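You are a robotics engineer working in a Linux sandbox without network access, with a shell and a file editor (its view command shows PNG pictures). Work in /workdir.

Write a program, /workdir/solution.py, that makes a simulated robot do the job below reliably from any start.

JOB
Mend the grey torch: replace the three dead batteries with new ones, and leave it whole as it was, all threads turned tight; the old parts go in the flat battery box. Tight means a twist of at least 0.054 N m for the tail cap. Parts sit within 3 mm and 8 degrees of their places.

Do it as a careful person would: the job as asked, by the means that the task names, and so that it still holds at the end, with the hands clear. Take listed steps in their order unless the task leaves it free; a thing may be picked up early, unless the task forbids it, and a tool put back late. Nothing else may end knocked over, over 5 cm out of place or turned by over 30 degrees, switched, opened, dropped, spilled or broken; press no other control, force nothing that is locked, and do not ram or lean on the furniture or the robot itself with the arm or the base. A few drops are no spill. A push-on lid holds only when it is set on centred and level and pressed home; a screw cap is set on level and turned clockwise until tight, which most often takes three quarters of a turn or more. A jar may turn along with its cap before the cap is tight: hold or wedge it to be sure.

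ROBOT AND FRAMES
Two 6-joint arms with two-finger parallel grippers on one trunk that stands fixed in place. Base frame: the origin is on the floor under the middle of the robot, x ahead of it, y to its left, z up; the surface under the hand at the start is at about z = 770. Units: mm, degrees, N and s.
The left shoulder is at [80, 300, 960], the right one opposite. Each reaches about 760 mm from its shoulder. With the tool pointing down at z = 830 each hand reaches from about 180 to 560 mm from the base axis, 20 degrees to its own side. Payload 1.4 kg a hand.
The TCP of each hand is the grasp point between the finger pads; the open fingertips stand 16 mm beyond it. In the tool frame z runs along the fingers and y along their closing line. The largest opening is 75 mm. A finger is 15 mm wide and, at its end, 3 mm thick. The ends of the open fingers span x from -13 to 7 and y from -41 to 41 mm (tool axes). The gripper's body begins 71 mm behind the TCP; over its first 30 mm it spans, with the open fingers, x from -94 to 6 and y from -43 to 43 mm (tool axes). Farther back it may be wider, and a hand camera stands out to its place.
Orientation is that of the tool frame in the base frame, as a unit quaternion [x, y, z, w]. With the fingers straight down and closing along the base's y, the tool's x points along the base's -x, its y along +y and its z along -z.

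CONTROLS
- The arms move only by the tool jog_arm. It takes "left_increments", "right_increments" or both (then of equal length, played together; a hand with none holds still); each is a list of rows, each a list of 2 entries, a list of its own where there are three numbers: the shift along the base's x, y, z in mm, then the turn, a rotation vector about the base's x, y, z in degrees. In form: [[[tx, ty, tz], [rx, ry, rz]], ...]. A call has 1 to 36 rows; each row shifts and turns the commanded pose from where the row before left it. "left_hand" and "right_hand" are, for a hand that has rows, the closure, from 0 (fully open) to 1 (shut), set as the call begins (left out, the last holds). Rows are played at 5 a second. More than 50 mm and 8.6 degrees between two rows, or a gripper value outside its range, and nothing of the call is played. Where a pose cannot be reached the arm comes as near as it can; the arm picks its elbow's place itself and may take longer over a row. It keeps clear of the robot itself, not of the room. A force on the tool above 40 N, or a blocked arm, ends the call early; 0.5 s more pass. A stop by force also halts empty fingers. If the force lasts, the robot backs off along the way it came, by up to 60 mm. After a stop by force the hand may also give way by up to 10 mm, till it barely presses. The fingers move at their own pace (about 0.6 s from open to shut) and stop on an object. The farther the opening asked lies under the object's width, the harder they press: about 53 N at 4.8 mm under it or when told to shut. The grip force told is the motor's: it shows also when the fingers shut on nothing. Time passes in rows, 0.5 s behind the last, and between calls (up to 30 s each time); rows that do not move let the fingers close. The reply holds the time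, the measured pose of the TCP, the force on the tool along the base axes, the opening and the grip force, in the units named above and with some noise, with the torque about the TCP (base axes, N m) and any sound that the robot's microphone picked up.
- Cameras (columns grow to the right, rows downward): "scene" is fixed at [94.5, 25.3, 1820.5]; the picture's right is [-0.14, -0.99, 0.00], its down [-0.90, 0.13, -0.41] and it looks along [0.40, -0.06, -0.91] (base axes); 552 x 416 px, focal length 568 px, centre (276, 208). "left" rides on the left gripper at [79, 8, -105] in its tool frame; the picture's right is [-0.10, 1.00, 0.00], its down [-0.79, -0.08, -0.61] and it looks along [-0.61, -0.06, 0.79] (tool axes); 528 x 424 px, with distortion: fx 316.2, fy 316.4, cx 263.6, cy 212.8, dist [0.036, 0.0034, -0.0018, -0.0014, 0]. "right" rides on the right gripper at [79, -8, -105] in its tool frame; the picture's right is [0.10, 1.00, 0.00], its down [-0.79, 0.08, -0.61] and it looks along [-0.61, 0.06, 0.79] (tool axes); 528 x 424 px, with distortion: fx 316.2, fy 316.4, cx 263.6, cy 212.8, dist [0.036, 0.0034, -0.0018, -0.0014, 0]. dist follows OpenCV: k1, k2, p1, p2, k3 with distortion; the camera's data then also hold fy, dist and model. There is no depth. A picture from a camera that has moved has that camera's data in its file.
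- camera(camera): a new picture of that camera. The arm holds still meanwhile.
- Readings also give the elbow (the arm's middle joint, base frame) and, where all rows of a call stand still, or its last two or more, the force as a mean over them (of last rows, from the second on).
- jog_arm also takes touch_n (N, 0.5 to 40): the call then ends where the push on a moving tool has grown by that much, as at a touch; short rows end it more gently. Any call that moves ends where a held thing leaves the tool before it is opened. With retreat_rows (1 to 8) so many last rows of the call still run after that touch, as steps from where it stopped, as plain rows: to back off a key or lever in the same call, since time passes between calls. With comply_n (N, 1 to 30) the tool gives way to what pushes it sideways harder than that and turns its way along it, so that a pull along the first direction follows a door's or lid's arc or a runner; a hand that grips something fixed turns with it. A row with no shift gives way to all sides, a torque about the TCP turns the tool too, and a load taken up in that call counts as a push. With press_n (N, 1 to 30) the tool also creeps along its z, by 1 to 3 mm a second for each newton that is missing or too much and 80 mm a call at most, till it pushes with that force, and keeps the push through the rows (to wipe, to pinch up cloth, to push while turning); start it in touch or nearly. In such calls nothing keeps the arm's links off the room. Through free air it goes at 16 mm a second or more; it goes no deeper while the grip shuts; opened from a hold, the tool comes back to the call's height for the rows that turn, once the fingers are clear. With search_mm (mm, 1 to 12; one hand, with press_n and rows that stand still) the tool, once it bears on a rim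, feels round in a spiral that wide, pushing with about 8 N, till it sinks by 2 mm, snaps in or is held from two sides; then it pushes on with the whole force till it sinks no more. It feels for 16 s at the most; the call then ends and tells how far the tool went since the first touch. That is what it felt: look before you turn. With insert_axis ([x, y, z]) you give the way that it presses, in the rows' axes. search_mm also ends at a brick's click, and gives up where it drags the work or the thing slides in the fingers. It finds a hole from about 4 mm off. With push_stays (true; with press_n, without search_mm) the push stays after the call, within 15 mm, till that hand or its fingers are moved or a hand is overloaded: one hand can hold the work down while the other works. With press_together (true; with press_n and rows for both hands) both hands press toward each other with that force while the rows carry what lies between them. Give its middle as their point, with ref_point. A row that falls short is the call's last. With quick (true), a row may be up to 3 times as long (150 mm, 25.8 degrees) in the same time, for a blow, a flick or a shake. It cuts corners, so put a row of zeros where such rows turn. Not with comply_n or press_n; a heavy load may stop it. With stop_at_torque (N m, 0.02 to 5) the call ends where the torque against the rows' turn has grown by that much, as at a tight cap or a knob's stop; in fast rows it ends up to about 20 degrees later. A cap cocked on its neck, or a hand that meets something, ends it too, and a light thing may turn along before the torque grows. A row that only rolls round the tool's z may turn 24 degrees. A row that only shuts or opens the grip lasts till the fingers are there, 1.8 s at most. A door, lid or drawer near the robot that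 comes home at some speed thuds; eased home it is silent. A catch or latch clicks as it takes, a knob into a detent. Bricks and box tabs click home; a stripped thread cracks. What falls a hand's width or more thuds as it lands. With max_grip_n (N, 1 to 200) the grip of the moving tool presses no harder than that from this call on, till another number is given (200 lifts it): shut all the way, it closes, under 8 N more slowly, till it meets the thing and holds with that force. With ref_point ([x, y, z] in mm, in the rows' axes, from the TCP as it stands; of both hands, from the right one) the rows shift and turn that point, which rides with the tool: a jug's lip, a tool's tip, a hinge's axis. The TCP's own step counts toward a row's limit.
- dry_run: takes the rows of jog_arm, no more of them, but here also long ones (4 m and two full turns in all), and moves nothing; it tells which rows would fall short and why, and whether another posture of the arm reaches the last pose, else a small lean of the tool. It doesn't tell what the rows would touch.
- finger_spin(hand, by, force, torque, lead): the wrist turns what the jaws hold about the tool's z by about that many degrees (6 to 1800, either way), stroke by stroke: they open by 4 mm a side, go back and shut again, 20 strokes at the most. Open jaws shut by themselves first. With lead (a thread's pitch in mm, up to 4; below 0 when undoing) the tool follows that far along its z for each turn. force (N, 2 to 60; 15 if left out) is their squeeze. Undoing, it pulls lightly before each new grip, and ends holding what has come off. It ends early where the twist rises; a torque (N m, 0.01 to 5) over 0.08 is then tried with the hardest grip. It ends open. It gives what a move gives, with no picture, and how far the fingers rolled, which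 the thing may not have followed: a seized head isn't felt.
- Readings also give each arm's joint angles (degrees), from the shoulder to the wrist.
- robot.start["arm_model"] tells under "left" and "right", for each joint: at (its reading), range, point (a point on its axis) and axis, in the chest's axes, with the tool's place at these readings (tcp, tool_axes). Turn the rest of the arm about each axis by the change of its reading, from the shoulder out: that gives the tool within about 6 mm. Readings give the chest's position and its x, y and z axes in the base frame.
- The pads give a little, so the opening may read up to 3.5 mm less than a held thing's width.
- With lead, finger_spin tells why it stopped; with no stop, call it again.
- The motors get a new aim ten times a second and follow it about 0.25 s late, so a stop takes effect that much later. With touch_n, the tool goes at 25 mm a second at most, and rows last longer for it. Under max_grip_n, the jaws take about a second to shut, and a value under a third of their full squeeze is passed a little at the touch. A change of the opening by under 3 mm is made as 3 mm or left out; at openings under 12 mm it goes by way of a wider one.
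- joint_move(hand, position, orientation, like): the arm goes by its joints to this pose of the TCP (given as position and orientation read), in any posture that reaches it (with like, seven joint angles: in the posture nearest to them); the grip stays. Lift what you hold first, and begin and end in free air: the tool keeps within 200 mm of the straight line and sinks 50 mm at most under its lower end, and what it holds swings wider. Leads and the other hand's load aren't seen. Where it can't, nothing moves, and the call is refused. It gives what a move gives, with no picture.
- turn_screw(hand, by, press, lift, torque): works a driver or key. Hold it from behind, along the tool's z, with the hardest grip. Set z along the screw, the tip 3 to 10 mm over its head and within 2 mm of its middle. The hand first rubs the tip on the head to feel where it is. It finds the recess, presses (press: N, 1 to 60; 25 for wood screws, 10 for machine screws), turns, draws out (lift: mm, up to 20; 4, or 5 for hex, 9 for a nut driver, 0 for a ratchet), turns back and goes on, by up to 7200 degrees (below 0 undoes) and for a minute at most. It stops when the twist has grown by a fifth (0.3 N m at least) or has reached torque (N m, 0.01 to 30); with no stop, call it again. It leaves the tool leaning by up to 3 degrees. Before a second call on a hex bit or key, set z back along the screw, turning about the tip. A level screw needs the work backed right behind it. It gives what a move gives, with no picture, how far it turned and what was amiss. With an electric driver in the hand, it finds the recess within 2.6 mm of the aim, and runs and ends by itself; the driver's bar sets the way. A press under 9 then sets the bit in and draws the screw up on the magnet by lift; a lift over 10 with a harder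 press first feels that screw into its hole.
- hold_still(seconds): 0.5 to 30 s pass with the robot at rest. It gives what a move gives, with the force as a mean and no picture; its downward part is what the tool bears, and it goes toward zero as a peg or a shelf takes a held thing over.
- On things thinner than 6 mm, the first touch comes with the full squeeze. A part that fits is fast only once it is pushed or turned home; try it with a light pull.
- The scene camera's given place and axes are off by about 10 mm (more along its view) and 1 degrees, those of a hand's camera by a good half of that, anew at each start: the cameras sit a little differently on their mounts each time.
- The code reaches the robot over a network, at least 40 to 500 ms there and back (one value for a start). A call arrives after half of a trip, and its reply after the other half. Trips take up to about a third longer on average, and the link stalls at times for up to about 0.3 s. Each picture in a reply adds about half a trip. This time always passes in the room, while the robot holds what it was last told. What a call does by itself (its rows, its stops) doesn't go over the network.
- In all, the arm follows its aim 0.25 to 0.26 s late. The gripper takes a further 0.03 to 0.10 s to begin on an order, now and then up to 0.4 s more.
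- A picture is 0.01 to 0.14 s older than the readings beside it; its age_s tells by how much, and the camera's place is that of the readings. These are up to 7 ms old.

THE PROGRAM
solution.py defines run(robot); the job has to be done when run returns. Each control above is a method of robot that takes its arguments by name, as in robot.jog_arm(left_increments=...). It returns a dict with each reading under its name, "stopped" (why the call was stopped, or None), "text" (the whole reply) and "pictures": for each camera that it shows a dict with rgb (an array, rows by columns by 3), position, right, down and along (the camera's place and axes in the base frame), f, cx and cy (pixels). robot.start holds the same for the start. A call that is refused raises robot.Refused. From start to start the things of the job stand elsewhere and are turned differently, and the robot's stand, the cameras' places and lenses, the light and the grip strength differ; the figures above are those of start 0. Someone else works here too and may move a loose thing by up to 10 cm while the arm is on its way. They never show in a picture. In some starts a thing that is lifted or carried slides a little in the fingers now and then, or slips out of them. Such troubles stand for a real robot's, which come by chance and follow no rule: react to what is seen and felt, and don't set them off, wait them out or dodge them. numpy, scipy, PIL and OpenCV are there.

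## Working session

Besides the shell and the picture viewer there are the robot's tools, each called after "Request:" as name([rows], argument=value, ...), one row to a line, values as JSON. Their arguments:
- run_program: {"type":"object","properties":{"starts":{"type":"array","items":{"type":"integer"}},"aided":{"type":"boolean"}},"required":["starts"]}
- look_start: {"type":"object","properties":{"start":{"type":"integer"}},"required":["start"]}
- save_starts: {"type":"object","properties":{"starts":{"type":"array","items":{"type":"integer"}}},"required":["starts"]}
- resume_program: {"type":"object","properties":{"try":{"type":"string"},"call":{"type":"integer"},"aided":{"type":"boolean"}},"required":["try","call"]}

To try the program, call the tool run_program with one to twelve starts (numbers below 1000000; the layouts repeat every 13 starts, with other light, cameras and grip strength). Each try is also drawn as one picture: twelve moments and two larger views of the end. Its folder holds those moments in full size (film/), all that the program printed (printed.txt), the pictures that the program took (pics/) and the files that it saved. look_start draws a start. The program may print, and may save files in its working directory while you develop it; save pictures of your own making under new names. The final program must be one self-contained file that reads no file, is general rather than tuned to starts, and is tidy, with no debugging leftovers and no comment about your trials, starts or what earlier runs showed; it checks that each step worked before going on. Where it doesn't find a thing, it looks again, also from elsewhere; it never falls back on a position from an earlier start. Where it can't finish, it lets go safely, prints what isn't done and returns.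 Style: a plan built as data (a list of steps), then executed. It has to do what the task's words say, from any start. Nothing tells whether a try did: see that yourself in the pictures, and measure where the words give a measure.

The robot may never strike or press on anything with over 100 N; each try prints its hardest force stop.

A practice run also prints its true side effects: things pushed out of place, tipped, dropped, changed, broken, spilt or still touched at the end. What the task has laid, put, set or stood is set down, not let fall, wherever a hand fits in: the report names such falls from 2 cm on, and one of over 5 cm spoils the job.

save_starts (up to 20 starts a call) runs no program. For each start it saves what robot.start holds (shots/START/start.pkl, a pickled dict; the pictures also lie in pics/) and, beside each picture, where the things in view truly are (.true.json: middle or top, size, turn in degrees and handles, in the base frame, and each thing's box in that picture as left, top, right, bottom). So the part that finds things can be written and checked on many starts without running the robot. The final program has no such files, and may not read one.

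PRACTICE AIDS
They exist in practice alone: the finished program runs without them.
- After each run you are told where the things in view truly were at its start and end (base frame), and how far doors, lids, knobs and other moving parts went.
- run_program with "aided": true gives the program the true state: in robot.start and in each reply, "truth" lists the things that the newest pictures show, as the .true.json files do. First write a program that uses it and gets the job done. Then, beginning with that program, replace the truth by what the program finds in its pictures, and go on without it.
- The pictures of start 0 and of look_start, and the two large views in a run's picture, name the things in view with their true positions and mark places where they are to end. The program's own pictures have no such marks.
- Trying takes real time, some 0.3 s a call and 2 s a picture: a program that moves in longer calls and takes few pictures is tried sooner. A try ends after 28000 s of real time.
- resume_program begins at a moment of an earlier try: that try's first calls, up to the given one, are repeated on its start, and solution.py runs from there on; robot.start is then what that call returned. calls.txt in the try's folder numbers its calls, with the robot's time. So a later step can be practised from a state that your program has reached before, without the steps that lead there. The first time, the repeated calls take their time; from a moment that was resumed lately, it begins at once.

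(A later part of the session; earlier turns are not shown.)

View /workdir/v/a.png

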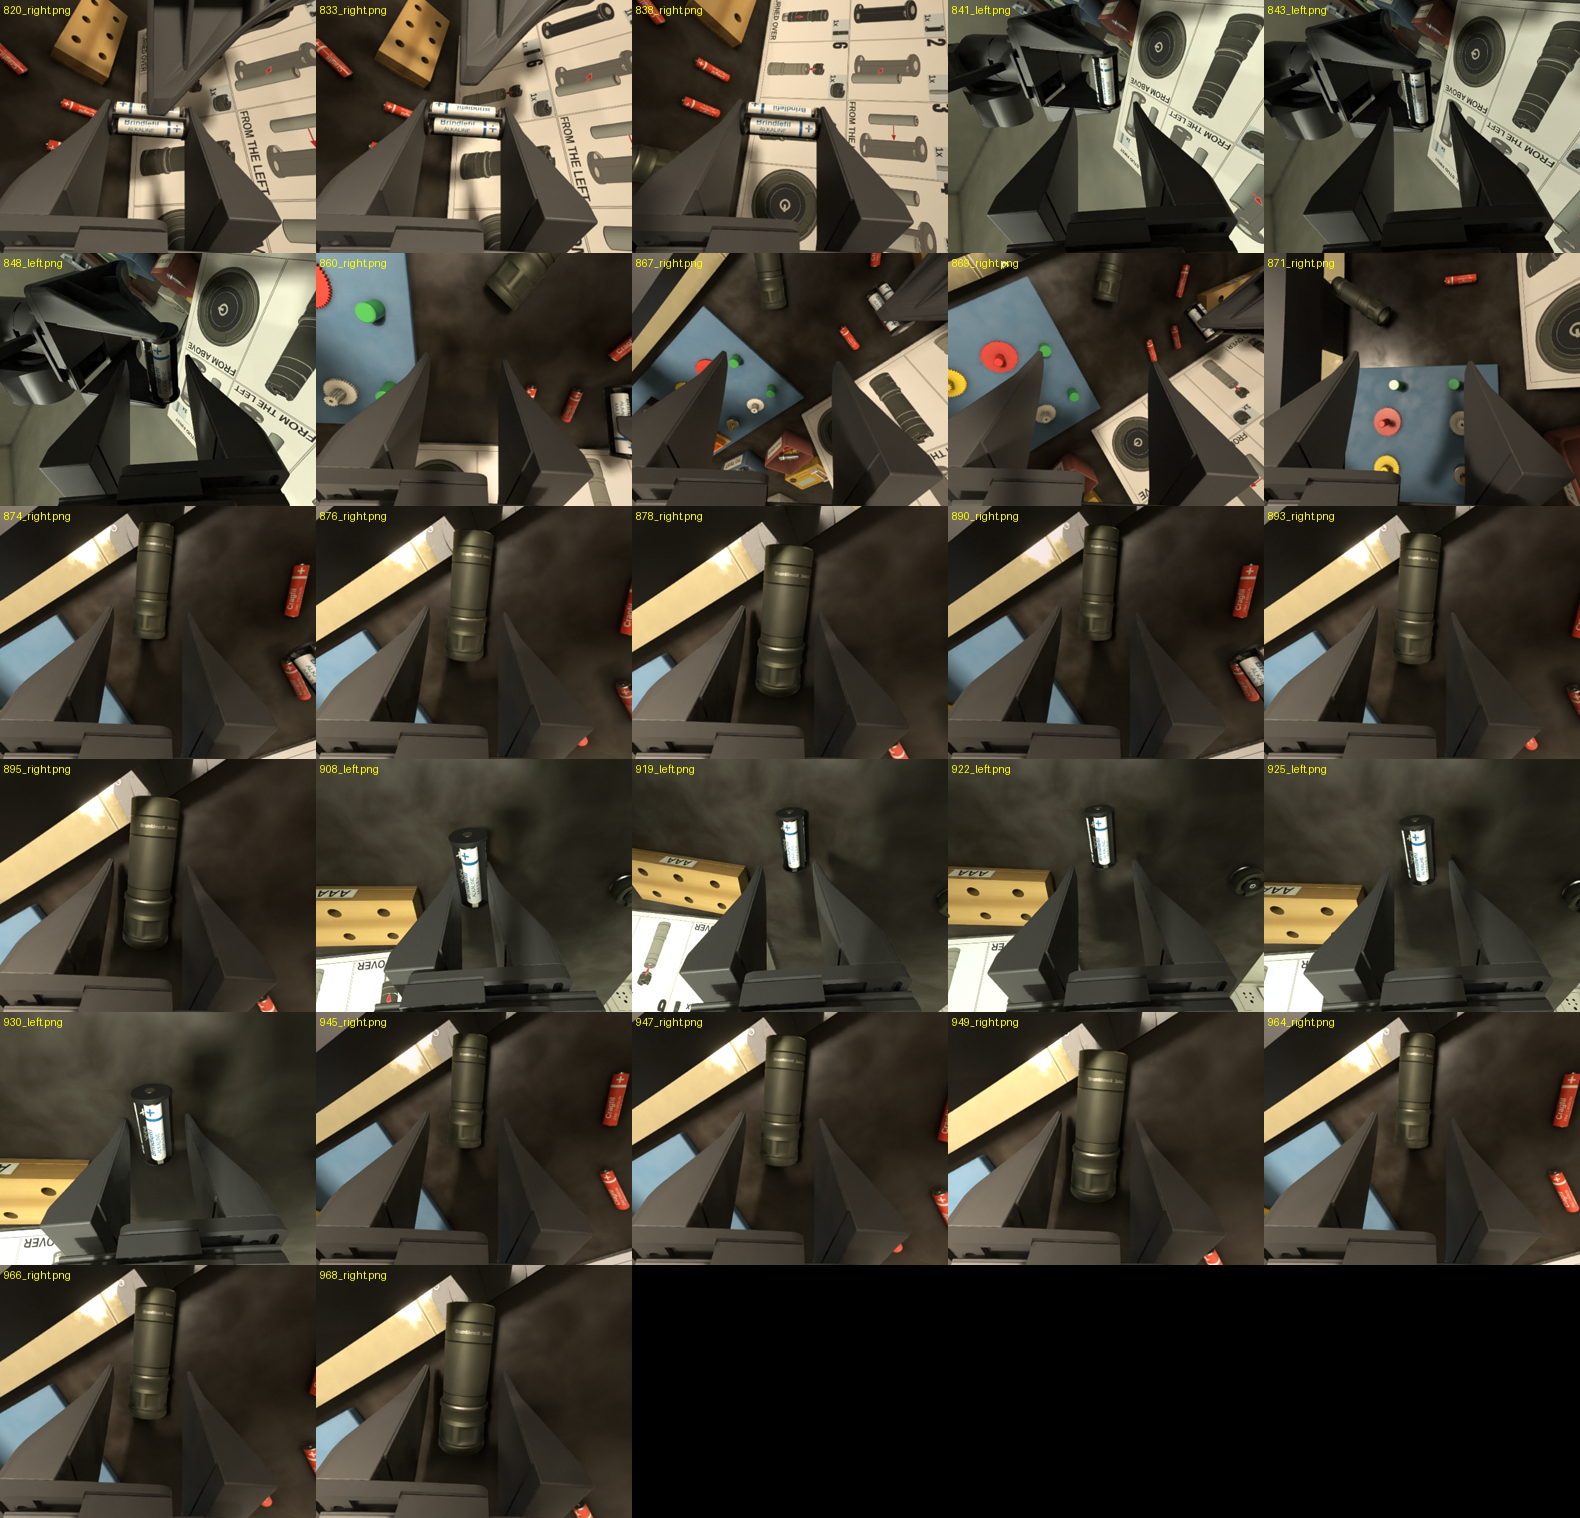

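```bash
cd /workdir; sed -n 855,905p runs/057_start116/calls.txt | cut -c1-260; cat src/64_handling.py
```

```text
855 1334.3 s jog_arm
856 1335.3 s jog_arm
857 1336.2 s jog_arm
858 1337.5 s jog_arm
859 1339.2 s jog_arm
860 1340.4 s jog_arm
861 1342.7 s jog_arm
862 1342.8 s camera
863 1344.4 s jog_arm
864 1346.2 s jog_arm
865 1346.2 s camera
866 1348.2 s jog_arm
867 1349.1 s jog_arm
868 1349.2 s camera
869 1351.3 s jog_arm
870 1352.3 s jog_arm
871 1353.2 s jog_arm
872 1354.2 s jog_arm
873 1354.2 s camera
874 1355.5 s jog_arm
875 1356.5 s jog_arm
876 1357.5 s jog_arm
877 1358.4 s jog_arm
878 1359.4 s jog_arm
879 1360.3 s jog_arm
880 1361.3 s jog_arm
881 1362.2 s jog_arm
882 1363.2 s jog_arm
883 1364.2 s jog_arm
884 1369.9 s jog_arm
885 1372.3 s jog_arm
886 1374.0 s jog_arm
887 1375.4 s jog_arm
888 1375.5 s camera
889 1377.2 s jog_arm
890 1377.2 s camera
891 1379.1 s jog_arm
892 1379.1 s camera
893 1380.2 s jog_arm
894 1381.2 s jog_arm
895 1382.1 s jog_arm
896 1383.1 s jog_arm
897 1384.5 s jog_arm
898 1385.6 s jog_arm
899 1387.8 s jog_arm
900 1388.5 s joint_move
901 1389.3 s joint_move
902 1390.5 s jog_arm
903 1391.6 s jog_arm
904 1393.3 s jog_arm
905 1394.8 s jog_arm
    # -- finding things

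    def look_at(self, arm, target, way, distance):
        """A picture of a place, taken as nearly along a given way as may be."""
        def eye(across, along, roll, far):
            gaze = np.stack([across, along, -np.ones_like(roll)], -1)
            return back(frame(target, gaze, heading(roll)), far) @ inv(GAZE)

        def lay_out(*values):
            tool = eye(*values)
            height = carry(tool, TIP * EZ)[:, 2] - self.room.top
            return (angle((tool @ GAZE)[:, :3, 2], way) / 8 + np.abs(values[3] - distance) / 50
                    + shortfall(height, distance - 170, distance - 165)), [{arm: tool}]

        goal = eye(*self.choose([(-1, 1.5), (-1.2, 1.2), (-150, 150), (distance, distance + 90)],
                                lay_out, None, None, "look"))
        self.make_way(arm.other, goal, back(goal, -80))
        self.travel(arm, goal)
        return arm.look()

    def scan(self, arm, target, distance=310):
        """Pictures of a part of the table from three sides."""
        if arm.load is None and arm.width < 70:
            arm.jaws(75)
        target = np.r_[target[:2], self.room.top]
        outward = azimuth(target - arm.pivots[0])
        return [self.look_at(arm, target, heading(outward + side, -68), distance)
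                for side in (-85, 0, 85)]

    def fit_resting(self, thing, guess, views, spread=4.0):
        upright = abs(guess[2, 2]) > 0.7
        about = frame(guess[:3, 3], EZ, guess[:3, 0 if upright else 2])
        turns = [0.3, 0.3, 0] if upright else [0, 1, spread]
        return fit_shape(thing.shape, guess, [spread, spread, 1.5] + turns, views, about)

    def spot(self, thing, views):
        """Search pictures for a resting thing, and note its place if it is there."""
        allowed = self.room.on_table(MAP)
        for each in self.things:
            if each is not thing and each.holder is None:
                for ball in place_balls(each.at, each.shape.balls):
                    allowed &= norm(MAP[..., :2] - ball[:2]) > 9
        shape, top, guesses = thing.shape, self.room.top, []
        length = shape.high - shape.low
        if shape in (TORCH_SHAPE, CAP_SHAPE):
            guesses = [(back(where, shape.high), match) for where, match
                       in sightings(views, power_symbol, (9, 9), top + length, allowed, 3)]
        for where, match in sightings(views, thing.likeness, (length, 2 * shape.radius),
                                      top + shape.radius, allowed, 2):
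            guesses += [(back(frame(where[:3, 3], way * where[:3, 0], EZ),
                              (shape.low + shape.high) / 2), match) for way in (1, -1)]
        fits = [self.fit_resting(thing, guess, views) for guess, match in guesses if match > 0.2]
        print("  spot", thing.name, [round(float(m), 2) for _, m in guesses], [(w[:3, 3].round(), round(float(s), 2)) for w, s in fits])  #D
        axis = EZ
        if thing.at is not None:               # it has most likely not gone far, nor turned round
            axis = thing.at[:3, 2]
            fits = [(where, strength - norm((where - thing.at)[:2, 3]) / 3000)
                    for where, strength in fits]
        where, strength = max(fits, key=lambda fit: fit[1] + 0.1 * fit[0][:3, 2] @ axis,
                              default=(np.eye(4), 0))
        least = CELL_FOUND if shape in (DEAD_SHAPE, FRESH_SHAPE) else FOUND
        if shape is DEAD_SHAPE and self.room.leeway(where[:3, 3]) > 15:
            least *= 0.7                       # only the clutter holds other red things
        if strength > least:
            thing.seen_at(where)
        return strength > least

    def find(self, thing):
        """Look for a resting thing where it was last, and then all over the table."""
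        places = [] if thing.at is None else [thing.at[:2, 3]]
        for place in places + [(380, 200), (400, 20), (400, -160), (400, 370)]:
            arm = max(self.arms, key=lambda arm: arm.sign * place[1] + 200 * (arm.load is None))
            try:
                views = self.scan(arm, place)
            except Trouble:
                views = self.scan(arm.other, place)
            if self.spot(thing, views):
                thing.doubt = 360
                return
        raise Lost(thing)

    def fit_held(self, thing, guess, views):
        """A thing slides and swivels between the fingers. One picture tells its distance
        poorly, so the likeliest place on the ray is taken."""
        def fit(slide, swivel):
            start = pivot @ spin(swivel * EY) @ inv(pivot) @ back(guess, slide)
            where, strength = fit_shape(thing.shape, start, np.r_[shifts, turns], views, pivot)
            ray = unit(where[:3, 3] - views[0].camera[:3, 3])
            way, miss = np.array([ray, (where - start)[:3, 3]]) @ tool[:3, :3] / shifts
            return moved(where, -ray * (way @ miss) / (way @ way)), strength

        def best(slides, swivels, key=lambda each: each[1]):
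            return max(itertools.starmap(fit, grid(slides, swivels)), key=key)

        def evidence(each):                    # seen end on, the torch shows few but strong edges
            return each[1] * len(Outline(thing.shape, each[0], views[0], 1).points)

        lengthwise, tool = np.abs(thing.grip[:3, 2]), thing.holder.at
        own, pivot = views[0].side == thing.holder.side, back(tool, -8)
        shifts = np.hypot([2, 1, 1.5] if own else 2.5, 3.5 * lengthwise * (1 - EY))
        turns = [1, 3, 1] * (1 - lengthwise)
        near = best([0], [0, 10, 20] if own and thing.grasp is BY_BARREL else [0])
        if near[1] < 0.45 and thing.grasp in (BY_WAIST, FOR_TURNING):
            far = best(range(-12, 13, 6), range(-20, 21, 10))
            return far if far[1] > max(near[1] + 0.1, 0.38) else near
        if near[1] < 0.45 and own and thing.grasp is BY_TAIL:
            far = best([-4, 0, 4], range(-60, 61, 8), evidence)
            return far if evidence(far) > max(1.5 * evidence(near), 26) else near
        return near

    def measure(self, thing, view, needed=True):
        """Correct a thing's pose from a picture in which it should be about where expected.
        Returns how strongly it shows there."""
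        if thing.holder is None:
            fit, guess, least = self.fit_resting, thing.at, FOUND * 0.8
        else:
            fit, guess, least = self.fit_held, thing.holder.at @ thing.squared(), FOUND / 2
        own = thing.holder is not None and thing.holder.side == view.side
        by_ends = thing.holder is not None and thing.grasp is BY_ENDS
        turned, doubt, shift = 0, 0, np.zeros(3)
        if thing.shape.fins:
            doubt = np.hypot(thing.doubt, 1.5 if by_ends and not own else 5)
            turned, doubt, shift = fit_turn(thing.shape, guess, doubt, view,
                                            own and by_ends and thing.rolled)
        where, strength = moved(guess, shift) @ twirl(turned), 1
        if not (own and by_ends):              # that grasp leaves nothing else in doubt
            where, strength = fit(thing, where, [view])
        print("  measure", TAP.n, view.side[0], thing.name, gap(where, thing.at).round(1), round(float(strength), 2), *([f"turn {turned:.0f}+-{doubt:.0f} err", TAP.phase(where)] if doubt else []))  #D
        if strength > least:
            thing.seen_at(where)
            thing.doubt = doubt
            if thing.holder is not None:
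                thing.grip = thing.sighted if own else thing.grip @ twirl(turned)
        elif needed:
            raise Lost(thing)
        return strength * (strength > least)

    def measure_both(self, *points):
        """Find how a point of the left hand's load stands to one of the right hand's load.
        Each camera counts for little along its own line of sight. Returns the last picture."""
        def places():
            return np.array([carry(arm.load.at, point) for arm, point in zip(self.arms, points)])

        spans, weights = [np.subtract(*places())], [np.eye(3) / 3 ** 2]
        for view in self.left.look(), self.right.look():
            strength = min([self.measure(arm.load, view, needed=False) for arm in self.arms])
            if strength:
                rays, blur = unit(places() - view.camera[:3, 3]), max(0.6, 0.2 / strength ** 2)
                spans.append(np.subtract(*places()))
                weights.append(inv(blur ** 2 * np.eye(3) + 3 ** 2 * rays.T @ rays))
        span = inv(sum(weights)) @ sum(map(np.dot, weights, spans))
        work = self.right.load
        print("  both", *[(s @ work.at[:3, :3]).round(1) for s in spans + [span]])  #D
        work.seen_at(moved(work.at, np.subtract(*places()) - span))
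        return view

    # -- taking and leaving things

    def close_in(self, arm, thing, goal, within, distances=(55, 30, 0)):
        """Bring the open fingers around a thing by sight; goal() is the pose for that.
        Returns the last picture."""
        self.travel(arm, back(goal(), distances[0]))
        self.measure(thing, arm.look())
        for here, there in zip(distances, distances[1:]):
            arm.settle(back(goal(), here), 6 if there else 4)
            arm.go(back(goal(), there), 3, pace=10)
            view = arm.look()
            self.measure(thing, view)
        arm.settle(goal(), within)
        return view

    def grip(self, arm, thing, grasp):
        if abs(arm.jaws(0, grasp.force) - grasp.width) > 3:
            print("  grip", arm.width)  #D
            arm.jaws(grasp.opening)
            arm.back_off(40)
            raise Trouble(f"the {arm.side} hand got no proper hold of the {thing.name}")
        print("  grip", TAP.n, thing.name, arm.width)  #D
        thing.grasp = grasp

    def choose_grip(self, arm, thing, grasp, cost):
        """The swivel and share with which to lift a thing; cost(where, tool) rates the grips."""
        def lay_out(swivel, share):
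            tool = aim(thing.at, grasp.grip(share), swivel)
            return (cost(thing.at, tool) + angle((tool + tool @ GAZE)[:, :3, 2], -EZ) / 40
                    + tips_above(table, tool, grasp.opening),
                    [{arm: each} for each in (tool, back(tool, 55), raised(tool, 40))])

        table = min(self.room.top, thing.at[2, 3] - thing.shape.radius)
        return self.choose([(-180, 180), (0, 1)], lay_out, grasp.opening, [thing],
                           f"pick up the {thing.name}")

    def pick(self, arm, thing, grasp, cost=no_cost):
        """Lift a resting thing."""
        def goal():
            return aim(thing.at, grasp.grip(share), swivel)

        def miss():
            print("  miss", TAP.n, (goal() - arm.at)[:3, 3].round(1), arm.force)  #D
            return norm((goal() - arm.at)[:3, 3])

        swivel, share = self.choose_grip(arm, thing, grasp, cost)
        self.make_way(arm.other, goal(), back(goal(), 70))
        arm.jaws(grasp.opening)
        self.close_in(arm, thing, goal, grasp.within)
        if miss() > 6:                                              # the tips may be on the table
            arm.back_off(12)
            thing.place = raised(thing.place, thing.shape.radius / 4)
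            arm.go(goal(), grasp.within, pace=3)
            if miss() > 3:
                raise Trouble(f"the {arm.side} hand does not get to the {thing.name}")
        self.grip(arm, thing, grasp)
        if grasp is BY_MIDDLE and arm.width < grasp.width - 0.25:   # only the very tips have it
            arm.jaws(grasp.width + 6)
            thing.place = raised(thing.place, -1.5)
            arm.settle(goal(), grasp.within)
            self.grip(arm, thing, grasp)
        thing.pass_to(arm)
        arm.go(raised(arm.at, 40), pace=6)

    def put_down(self, arm, cost=no_cost):
        """Set an arm's load, if any, on bare table. cost(where) tells which spots are best."""
        def lay_out(x, y, rise, bearing, swivel, share):
            where = placed(x, y, height, bearing, 90 * upright)
            tool = aim(raised(where, np.maximum(rise, 0)), thing.grip, swivel)
            later = aim(where, next_grasp.grip(share), swivel * upright)
            return (cost(where) + self.crowding(thing, where) + 5 * np.abs(tool[:, 2, 1])
                    + tips_above(self.room.top - 2, tool, arm.width + 12) + np.maximum(rise, 0),
                    [{arm: each} for each in (tool, back(tool, 55), raised(tool, 40))]
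                    + [{thing.taker: later}, {thing.taker: back(later, 55)}])

        thing = arm.load
        if thing is None:
            return
        upright = thing.usual in UPRIGHT and bool(thing.grip[2, 2] < -0.55)
        next_grasp = FOR_RIGHTING if thing.usual is BY_CAP and not upright else thing.usual
        height = self.room.top + (-thing.shape.low if upright else thing.shape.radius)
        x, y, rise, bearing, swivel, _ = self.choose(
            [(self.room.edge, 520), (-220, 420), (-20, 10), (-180, 180),
             (-180, 180) if upright else (-12, 12), (0, 1)],
            lay_out, thing.usual.opening, [thing], f"set down the {thing.name}")
        where = placed(x, y, height + max(rise, 0), bearing, 90 * upright)
        self.set_down(arm, aim(where, thing.grip, swivel))

    def crowding(self, thing, where):
        """A cost for leaving a thing near others, far out, or where it may roll off the table."""
        balls = place_balls(where, thing.shape.balls)
        gaps = [(self.room.leeway(balls[..., :3]) - balls[..., 3]).min(-1)]
        gaps += [ball_gap(balls, place_balls(each.at, each.shape.balls)) - 8
                 for each in self.things if each is not thing and each.holder is None]
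        x = where[:, 0, 3]
        remote = np.maximum(self.room.edge + 110 - x, 0) + np.maximum(x - 470, 0)
        return shortfall(np.min(gaps, 0), 8, 40) + remote / 60 + np.abs(where[:, 1, 2])

    def set_down(self, arm, goal):
        """Lower the load to the tool pose goal. The fingers first fence it in till it is still."""
        thing = arm.load
        self.make_way(arm.other, goal, back(goal, 70))
        self.travel(arm, raised(goal, 35))
        where = goal @ thing.grip
        self.check_grip(arm)
        goal = where @ inv(thing.grip)
        arm.go(raised(goal, 5), 1.5, pace=8)
        arm.settle(raised(goal, 0.5), 0.8, tries=5)
        thing.pass_to(None)
        width = arm.width
        arm.jaws(width + 5)
        arm.play([], 6)
        arm.jaws(min(width + 16, 75))
        arm.back_off(50)
        self.measure(thing, arm.look())

    def check_grip(self, arm):
        """Look how the load lies in the fingers."""
        self.measure(arm.load, arm.look(), needed=False)

    def meet(self, thing, poses, what, cost=no_cost, slope=(-70, 70), tilts=(0,)):
        """Take a held thing to where the other hand can work on it, also after some tilts.

        poses(where, swivel, share) lists the poses that this hand has to take if the thing is
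        at where. swivel and share are free to choose; the best ones are returned."""
        def holding(x, y, z, bearing, elevation, swivel, tilt=0):
            return aim(placed(x, y, z, bearing, elevation + tilt), thing.grip, swivel)

        def lay_out(*values):
            tools = [holding(*values[:6], tilt) for tilt in tilts]
            moments = [{arm: tool, arm.other: other} for tool in tools
                       for other in poses(tool @ thing.grip, *values[6:])]
            (tool, other), where = moments[0].values(), tools[0] @ thing.grip
            moments += [{arm: each[arm], arm.other: back(each[arm.other], 55)}
                        for each in (moments[0], moments[len(moments) // len(tilts) - 1])]
            backhanded = 6 * np.maximum(arm.other.sign * other[:, 1, 2], 0)
            return (self.room.peril(where[:, :3, 3]) + backhanded + cost(where, other),
                    moments + [{arm: back(tool, 45)}])

        arm = thing.holder
        ranges = [(max(self.room.edge, 220), 440), (-120, 140), (850, 1000), (-180, 180), slope,
                  (-100, 100), (-180, 180), (0, 1)]
        try:
            values = self.choose(ranges, lay_out, 45, [each.load for each in self.arms], what)
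        except OutOfReach:
            if thing.grasp is thing.usual:     # it has shifted in the fingers, and is taken afresh
                self.put_down(arm)
            raise
        tool = holding(*values[:6])
        self.make_way(arm.other, tool)
        self.travel(arm, tool)
        arm.settle(tool, 2)
        self.check_grip(arm)
        return values[6:]

    def hand_over(self, thing, grasp, cost=no_cost):
        def poses(where, swivel, share):
            return [aim(where, grasp.grip(share), swivel)]

        def cramped(where, tool):
            room = finger_gap((tool, grasp.width, grasp.opening),
                              (where @ inv(thing.grip), giver.width, giver.width + 20))
            return cost(where, tool) + np.maximum(3 - room, 0) ** 2 / 2

        giver, taker = thing.holder, thing.holder.other
        choice = self.meet(thing, poses, f"hand over the {thing.name}", cramped)
        taker.jaws(grasp.opening)
        self.close_in(taker, thing, lambda: poses(thing.at, *choice)[0], grasp.within)
        self.grip(taker, thing, grasp)
        thing.pass_to(taker)
        self.let_go(giver)

    def let_go(self, arm):
        """Leave a thing to the other hand."""
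        self.relax()
        arm.jaws(min(arm.width + 20, 75))
        arm.back_off(45)

    def bring_near(self, thing, arm):
        """Lift a thing in whatever way it allows, and set it down where it is easy to take.
        Tells whether there was such a way."""
        def cost(where, tool):
            return 9 * (1 + (inv(tool) @ where)[:, 2, 2]) * (usual in UPRIGHT)

        shape, usual = thing.shape, thing.usual
        anyhow = Grasp((shape.low + shape.high) / 2, TIP - shape.radius / 2, [(-180, 180)],
                       usual.opening - min(self.squeeze, 7), usual.width, usual.force)
        for helper in arm, arm.other:
            with suppress(OutOfReach):
                self.choose_grip(helper, thing, anyhow, cost)
                self.put_down(helper)
                self.pick(helper, thing, anyhow, cost)
                self.put_down(helper)
                return True
        return False

    def hold(self, arm, thing, grasp, cost=no_cost):
        """See to it that an arm has a thing in a certain grasp."""
        if arm.load is thing and thing.grasp is grasp:
            return
        self.put_down(arm)
        if thing.holder is not None:
            return self.hand_over(thing, grasp, cost)
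        try:
            self.pick(arm, thing, grasp, cost)
        except OutOfReach:
            balls = place_balls(thing.at, thing.shape.balls)
            beside = [each for each in self.things if each is not thing and each.holder is None
                      and ball_gap(balls, place_balls(each.at, each.shape.balls)) < 10]
            any(self.bring_near(each, arm) for each in [thing] + beside)
            raise

    def recover(self, trouble):
        """Part the hands, and look for what has slipped from them or is not where it was."""
        for arm in self.arms:
            arm.anchor()
        if self.room is None:
            return
        self.squeeze += 4 * isinstance(trouble, OutOfReach)
        if isinstance(trouble, Lost) and trouble.thing in self.things and not trouble.thing.holder:
            self.missing.add(trouble.thing)
        self.left.held_width = self.right.held_width = 0
        self.relax()
        for arm in self.arms:
            if arm.load is not None and arm.width < 4:
                self.missing.add(arm.load)
                arm.load.pass_to(None)
        for arm in sorted(self.arms, key=lambda arm: arm.load is not None):
            if arm.load is None:
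                arm.jaws(min(arm.width + 6, 75))
            if self.clearance({arm: arm.true_q[None], arm.other: arm.other.true_q}) < 12:
                if arm.load is not None and arm.other.load is None:
                    arm.go(raised(arm.at, 40), pace=8)
                else:
                    arm.back_off(45)
        for arm in self.arms:
            if arm.load is not None and arm.width < arm.load.grasp.width - 5:
                self.put_down(arm)
            arm.held_width = arm.width
        for thing in list(self.missing):
            self.find(thing)
            self.missing.remove(thing)
```

```bash
cd /workdir; cat dev/replay.py; cat dev/t111.py; ls shots | tr '\n' ' '; cat src/55_things.py; grep -n "TORCH_SHAPE" -A12 src/45_shapes.py | head -80
```

```text
"""Rebuild the calibration of a final-build run from its saved pictures."""
import sys, json, pickle, glob, os, numpy as np, importlib.util
from PIL import Image
np.set_printoptions(precision=1,suppress=True,linewidth=200)
def module(path):
    spec=importlib.util.spec_from_file_location('S',path); S=importlib.util.module_from_spec(spec); spec.loader.exec_module(S); return S
num=lambda f:int(os.path.basename(f).split('_')[0])
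def setup(S,run):
    n=int(run.split('start')[1])
    class R: start=pickle.load(open(f'/workdir/shots/{n}/start.pkl','rb')); Refused=ZeroDivisionError
    j=S.Job(R)
    files={num(f):f for f in glob.glob(f'/workdir/runs/{run}/pics/*.png') if num(f)>0}
    def view(k,width=75):
        f=files[k]; side=f.split('_')[-1][:-4]; a=getattr(j,side)
        p=json.load(open(f[:-4]+'.json')); p['rgb']=np.array(Image.open(f).convert('RGB'))
        q=a.inverse(a.base@S.camera_pose(p)@S.inv(a.read_mount))
        a.lash=np.clip(a.lash+(q-a.q)/np.maximum(S.BACKLASH,0.1),-1,1); a.q=q; a.width=width
        return S.View(p,a)
    ks=sorted(files); j.survey=[]
    for i,a in enumerate(j.arms):
        mine=ks[16*i:16*i+16]
        a.mount,m=S.fit_mount(a,[view(mine[0],25),view(mine[1],75)])
        a.q=S.HOME.copy()
        j.survey+=[view(k) for k in mine[2:]]
        a.q=S.HOME.copy()
    print('misfit',S.fit_offsets(j.arms,j.survey),j.left.offset,j.right.offset)
    j.map_room(); print('top',j.room.top)
    return j,view
import sys; sys.path.insert(0,'/workdir/dev')
from replay import *
S=module(sys.argv[1]); j,view=setup(S,'053_start102')
c=j.carrier; j.paints[:]=['white']*3; c.shape=S.carrier_shape(j.paints); j.things=[c]
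for phase in (0,40,80):
    c.place=S.frame([293,99,j.room.top+12],S.heading(181),S.EZ)@S.twirl(phase); c.doubt=61; c.rolled=True
    for k in (948,955,959,970,988,993,1003,1039,1042,1053):
        v=view(k,37 if k==948 else 42); s=j.measure(c,v,needed=False)
        print(phase,k,'carrier',c.at[:3,3],round(s,2),'doubt',round(c.doubt),'tcp',j.left.at[:3,3],'tips',S.carry(j.left.at,S.grid([0],[-22,22],[16]))[:,2])
0 1 10 102 11 12 13 14 15 17 18 2 20 21 23 25 3 4 5 6 7 8 9 # ---------------------------------------------------------------- the things of the job

class Thing:
    """A loose part. Its z axis points to the torch's tail, or to a cell's plus end.

    likeness tells how to spot it. It is always set down so that the arm taker can lift it
    again with the grasp usual."""

    def __init__(self, name, shape, likeness, taker, usual):
        self.name, self.shape, self.likeness = name, shape, likeness
        self.taker, self.usual = taker, usual
        self.place = None                  # its pose, while it rests
        self.holder = self.grasp = None    # the arm that holds it, and how
        self.grip = None                   # its pose in that arm's tool,
        self.sighted = None                # and the same as the other hand last saw it
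        self.doubt = 360                   # how far it may be turned about its axis unseen
        self.rolled = False                # whether it has ever been left free to roll
        self.spills = False                # whether its z axis must never point down

    @property
    def at(self):
        return self.place if self.holder is None else self.holder.at @ self.sighted

    def seen_at(self, where):
        self.place = where
        if self.holder is not None:
            self.sighted = inv(self.holder.at) @ where

    def squared(self):
        """Its grip, centred and squared as the fingers make it."""
        axis = self.grip[:3, 2]
        axis = axis * (EY if abs(axis[1]) > 0.7 else 1 - EY)
        return frame(self.grip[:3, 3] * (1 - EY), axis, self.grip[:3, 0])

    def pass_to(self, arm):
        """Note that an arm, or none, holds it from now on."""
        self.place = self.at
        if self.holder is not None:
            self.holder.load = None
        self.holder = arm
        if arm is not None:
            arm.load, arm.held_width, self.grip = self, arm.width, inv(arm.at) @ self.place
            self.grip = self.sighted = self.squared()
        self.doubt, self.rolled = np.hypot(self.doubt, 12 if arm else 60), self.rolled or not arm


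class Grasp:
    """A way to hold a round thing, at any turn about its axis.

    The point of the axis at the height along lies depth beyond the TCP. At a pitch of 0 the
    axis points along the tool's x, and at 90 to the wrist; pitches holds the ranges allowed."""

    def __init__(self, along, depth, pitches, opening, width, force, within=0.8):
        self.along, self.depth, self.pitches = along, depth, np.array(pitches, float)
        self.opening, self.width, self.force, self.within = opening, width, force, within

    def pitch(self, share):
        index, rest = np.divmod(np.minimum(share, 0.999) * len(self.pitches), 1)
        low, high = self.pitches[np.int_(index)].T
        return low + rest * (high - low)

    def grip(self, share):
        """The thing's pose in the tool; share (0 to 1) picks one of the pitches."""
        return back(frame([-0.4, 0, self.depth], heading(0, -self.pitch(share)), EY), self.along)


class EndGrasp(Grasp):
    """A grasp with a finger on each end."""

    def grip(self, share):
        return frame([-1.5, 0, self.depth], heading(self.pitch(share)), EZ)


class EitherWay(Grasp):
    """A grasp for a thing whose ends are alike: along counts toward the camera's side."""

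    def grip(self, share):
        return back(super().grip(share), -2 * self.along * (self.pitch(share) > 90))


def twirl(degrees):
    return spin(np.multiply.outer(degrees, EZ))


def placed(x, y, z, bearing, elevation):
    """A round thing's pose, given by its place and the heading of its axis."""
    place = np.stack(np.broadcast_arrays(x, y, z), -1)
    return frame(place, heading(bearing, elevation), heading(bearing + 90))


def aim(where, grip, swivel):
    """The tool's pose for a grip on a round thing. The swivel about the thing's axis is
    counted from where the fingers point down or, at an upright thing, ahead."""
    around = frame(where[..., :3, 3], where[..., :3, 2],
                   np.where(np.abs(where[..., 2:3, 2]) > 0.95, EX, -EZ))
    return around @ twirl(swivel - azimuth(grip[..., 2, :3] + 0.2 * grip[..., 0, :3])) @ inv(grip)


def facing(grip):
    """The same grip on a round thing, but with its x axis toward the wrist."""
    return frame(grip[..., :3, 3], grip[..., :3, 2], -EZ)


def raised(a, height):
    return pose(np.multiply.outer(height, EZ)) @ a


END_OVER_END = spin(180 * EX)
BY_TAIL = Grasp(43, 0, [(40, 95)], 56, 27.5, 45, within=1)
BY_BARREL = Grasp(10, 7, [(-8, -8)], 50, 27.5, 50, within=1)
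BY_CAP = Grasp(3.5, TIP, [(90, 90)], 46, 27.5, 30)
FOR_RIGHTING = Grasp(0, 9, [(42, 50), (130, 138)], 46, 27.5, 30)
BY_ENDS = EndGrasp(0, 7, [(90, 90), (-90, -90)], 72, 52.8, 45)
BY_WAIST = Grasp(6, 6.5, [(180, 180)], 42, 20.5, 45, within=1)
FOR_TURNING = EitherWay(6, 6.5, [(0, 0), (180, 180)], 42, 20.5, 45, within=1)
BY_TOP = Grasp(8, 13.5, [(25, 37), (143, 155)], 28, 9.4, 30)
BY_MIDDLE = Grasp(-7, 13.6, [(0, 0), (180, 180)], 24, 9, 50)
BY_NEAR_END = EitherWay(12, 13.5, [(20, 30), (200, 210)], 24, 9.4, 30)
BY_FAR_END = EitherWay(-12, 13.5, [(12, 26), (192, 206)], 24, 9.4, 30)
FROM_SLOT = Grasp(0, 15, [(0, 0), (180, 180)], 15, 8.95, 200)
UPRIGHT = (BY_TAIL, BY_CAP)                # the grasps for things that stand


298:TORCH_SHAPE = Shape(BARREL[0], (0, 0, 14.1, -21, 52.5, "olive"), rings=GROOVES + [
299-    (14.1, 37.3, "line"), (10.5, 52.5, None), (2.8, 52.5, "white")])
300-CAP_SHAPE = Shape((0, 0, 14.1, 0, 14.5, "olive"), (0, 0, SPIGOT[0], SPIGOT[2], 0, None),
301-                  rings=[(10.5, 14.5, None), (2.8, 14.5, "white")])
302-DEAD_SHAPE = Shape((0, 0, 5.2, -22, 21.3, "red"))
303-FRESH_SHAPE = Shape((0, 0, 5.2, -22, 21.3, "white"), rings=[(5.1, 21.3, None), (5.2, 11.8, "line")])
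304-RACKED_SHAPE = Shape((0, 0, 5.2, -6, 21.3, None), rings=FRESH_SHAPE.rings)
305-FILLED_HOLE = Shape((0, 0, 5.2, -6, 21.3, "on wood"))
306-
307-
308-def carrier_shape(paints):
309-    discs = [(0, 0, 12, -CARRIER_END, -24.2, None), (0, 0, 12, 24.2, CARRIER_END, None)]
310-    cells = [(*SEAT * heading(slot)[:2], 5.2, -21.5, 21.5, paint)
```

Request:
save_starts(starts=[116])

```text
shots/116: start.pkl, pics/000_scene.true.json, pics/000_right.true.json, pics/000_left.true.json
```

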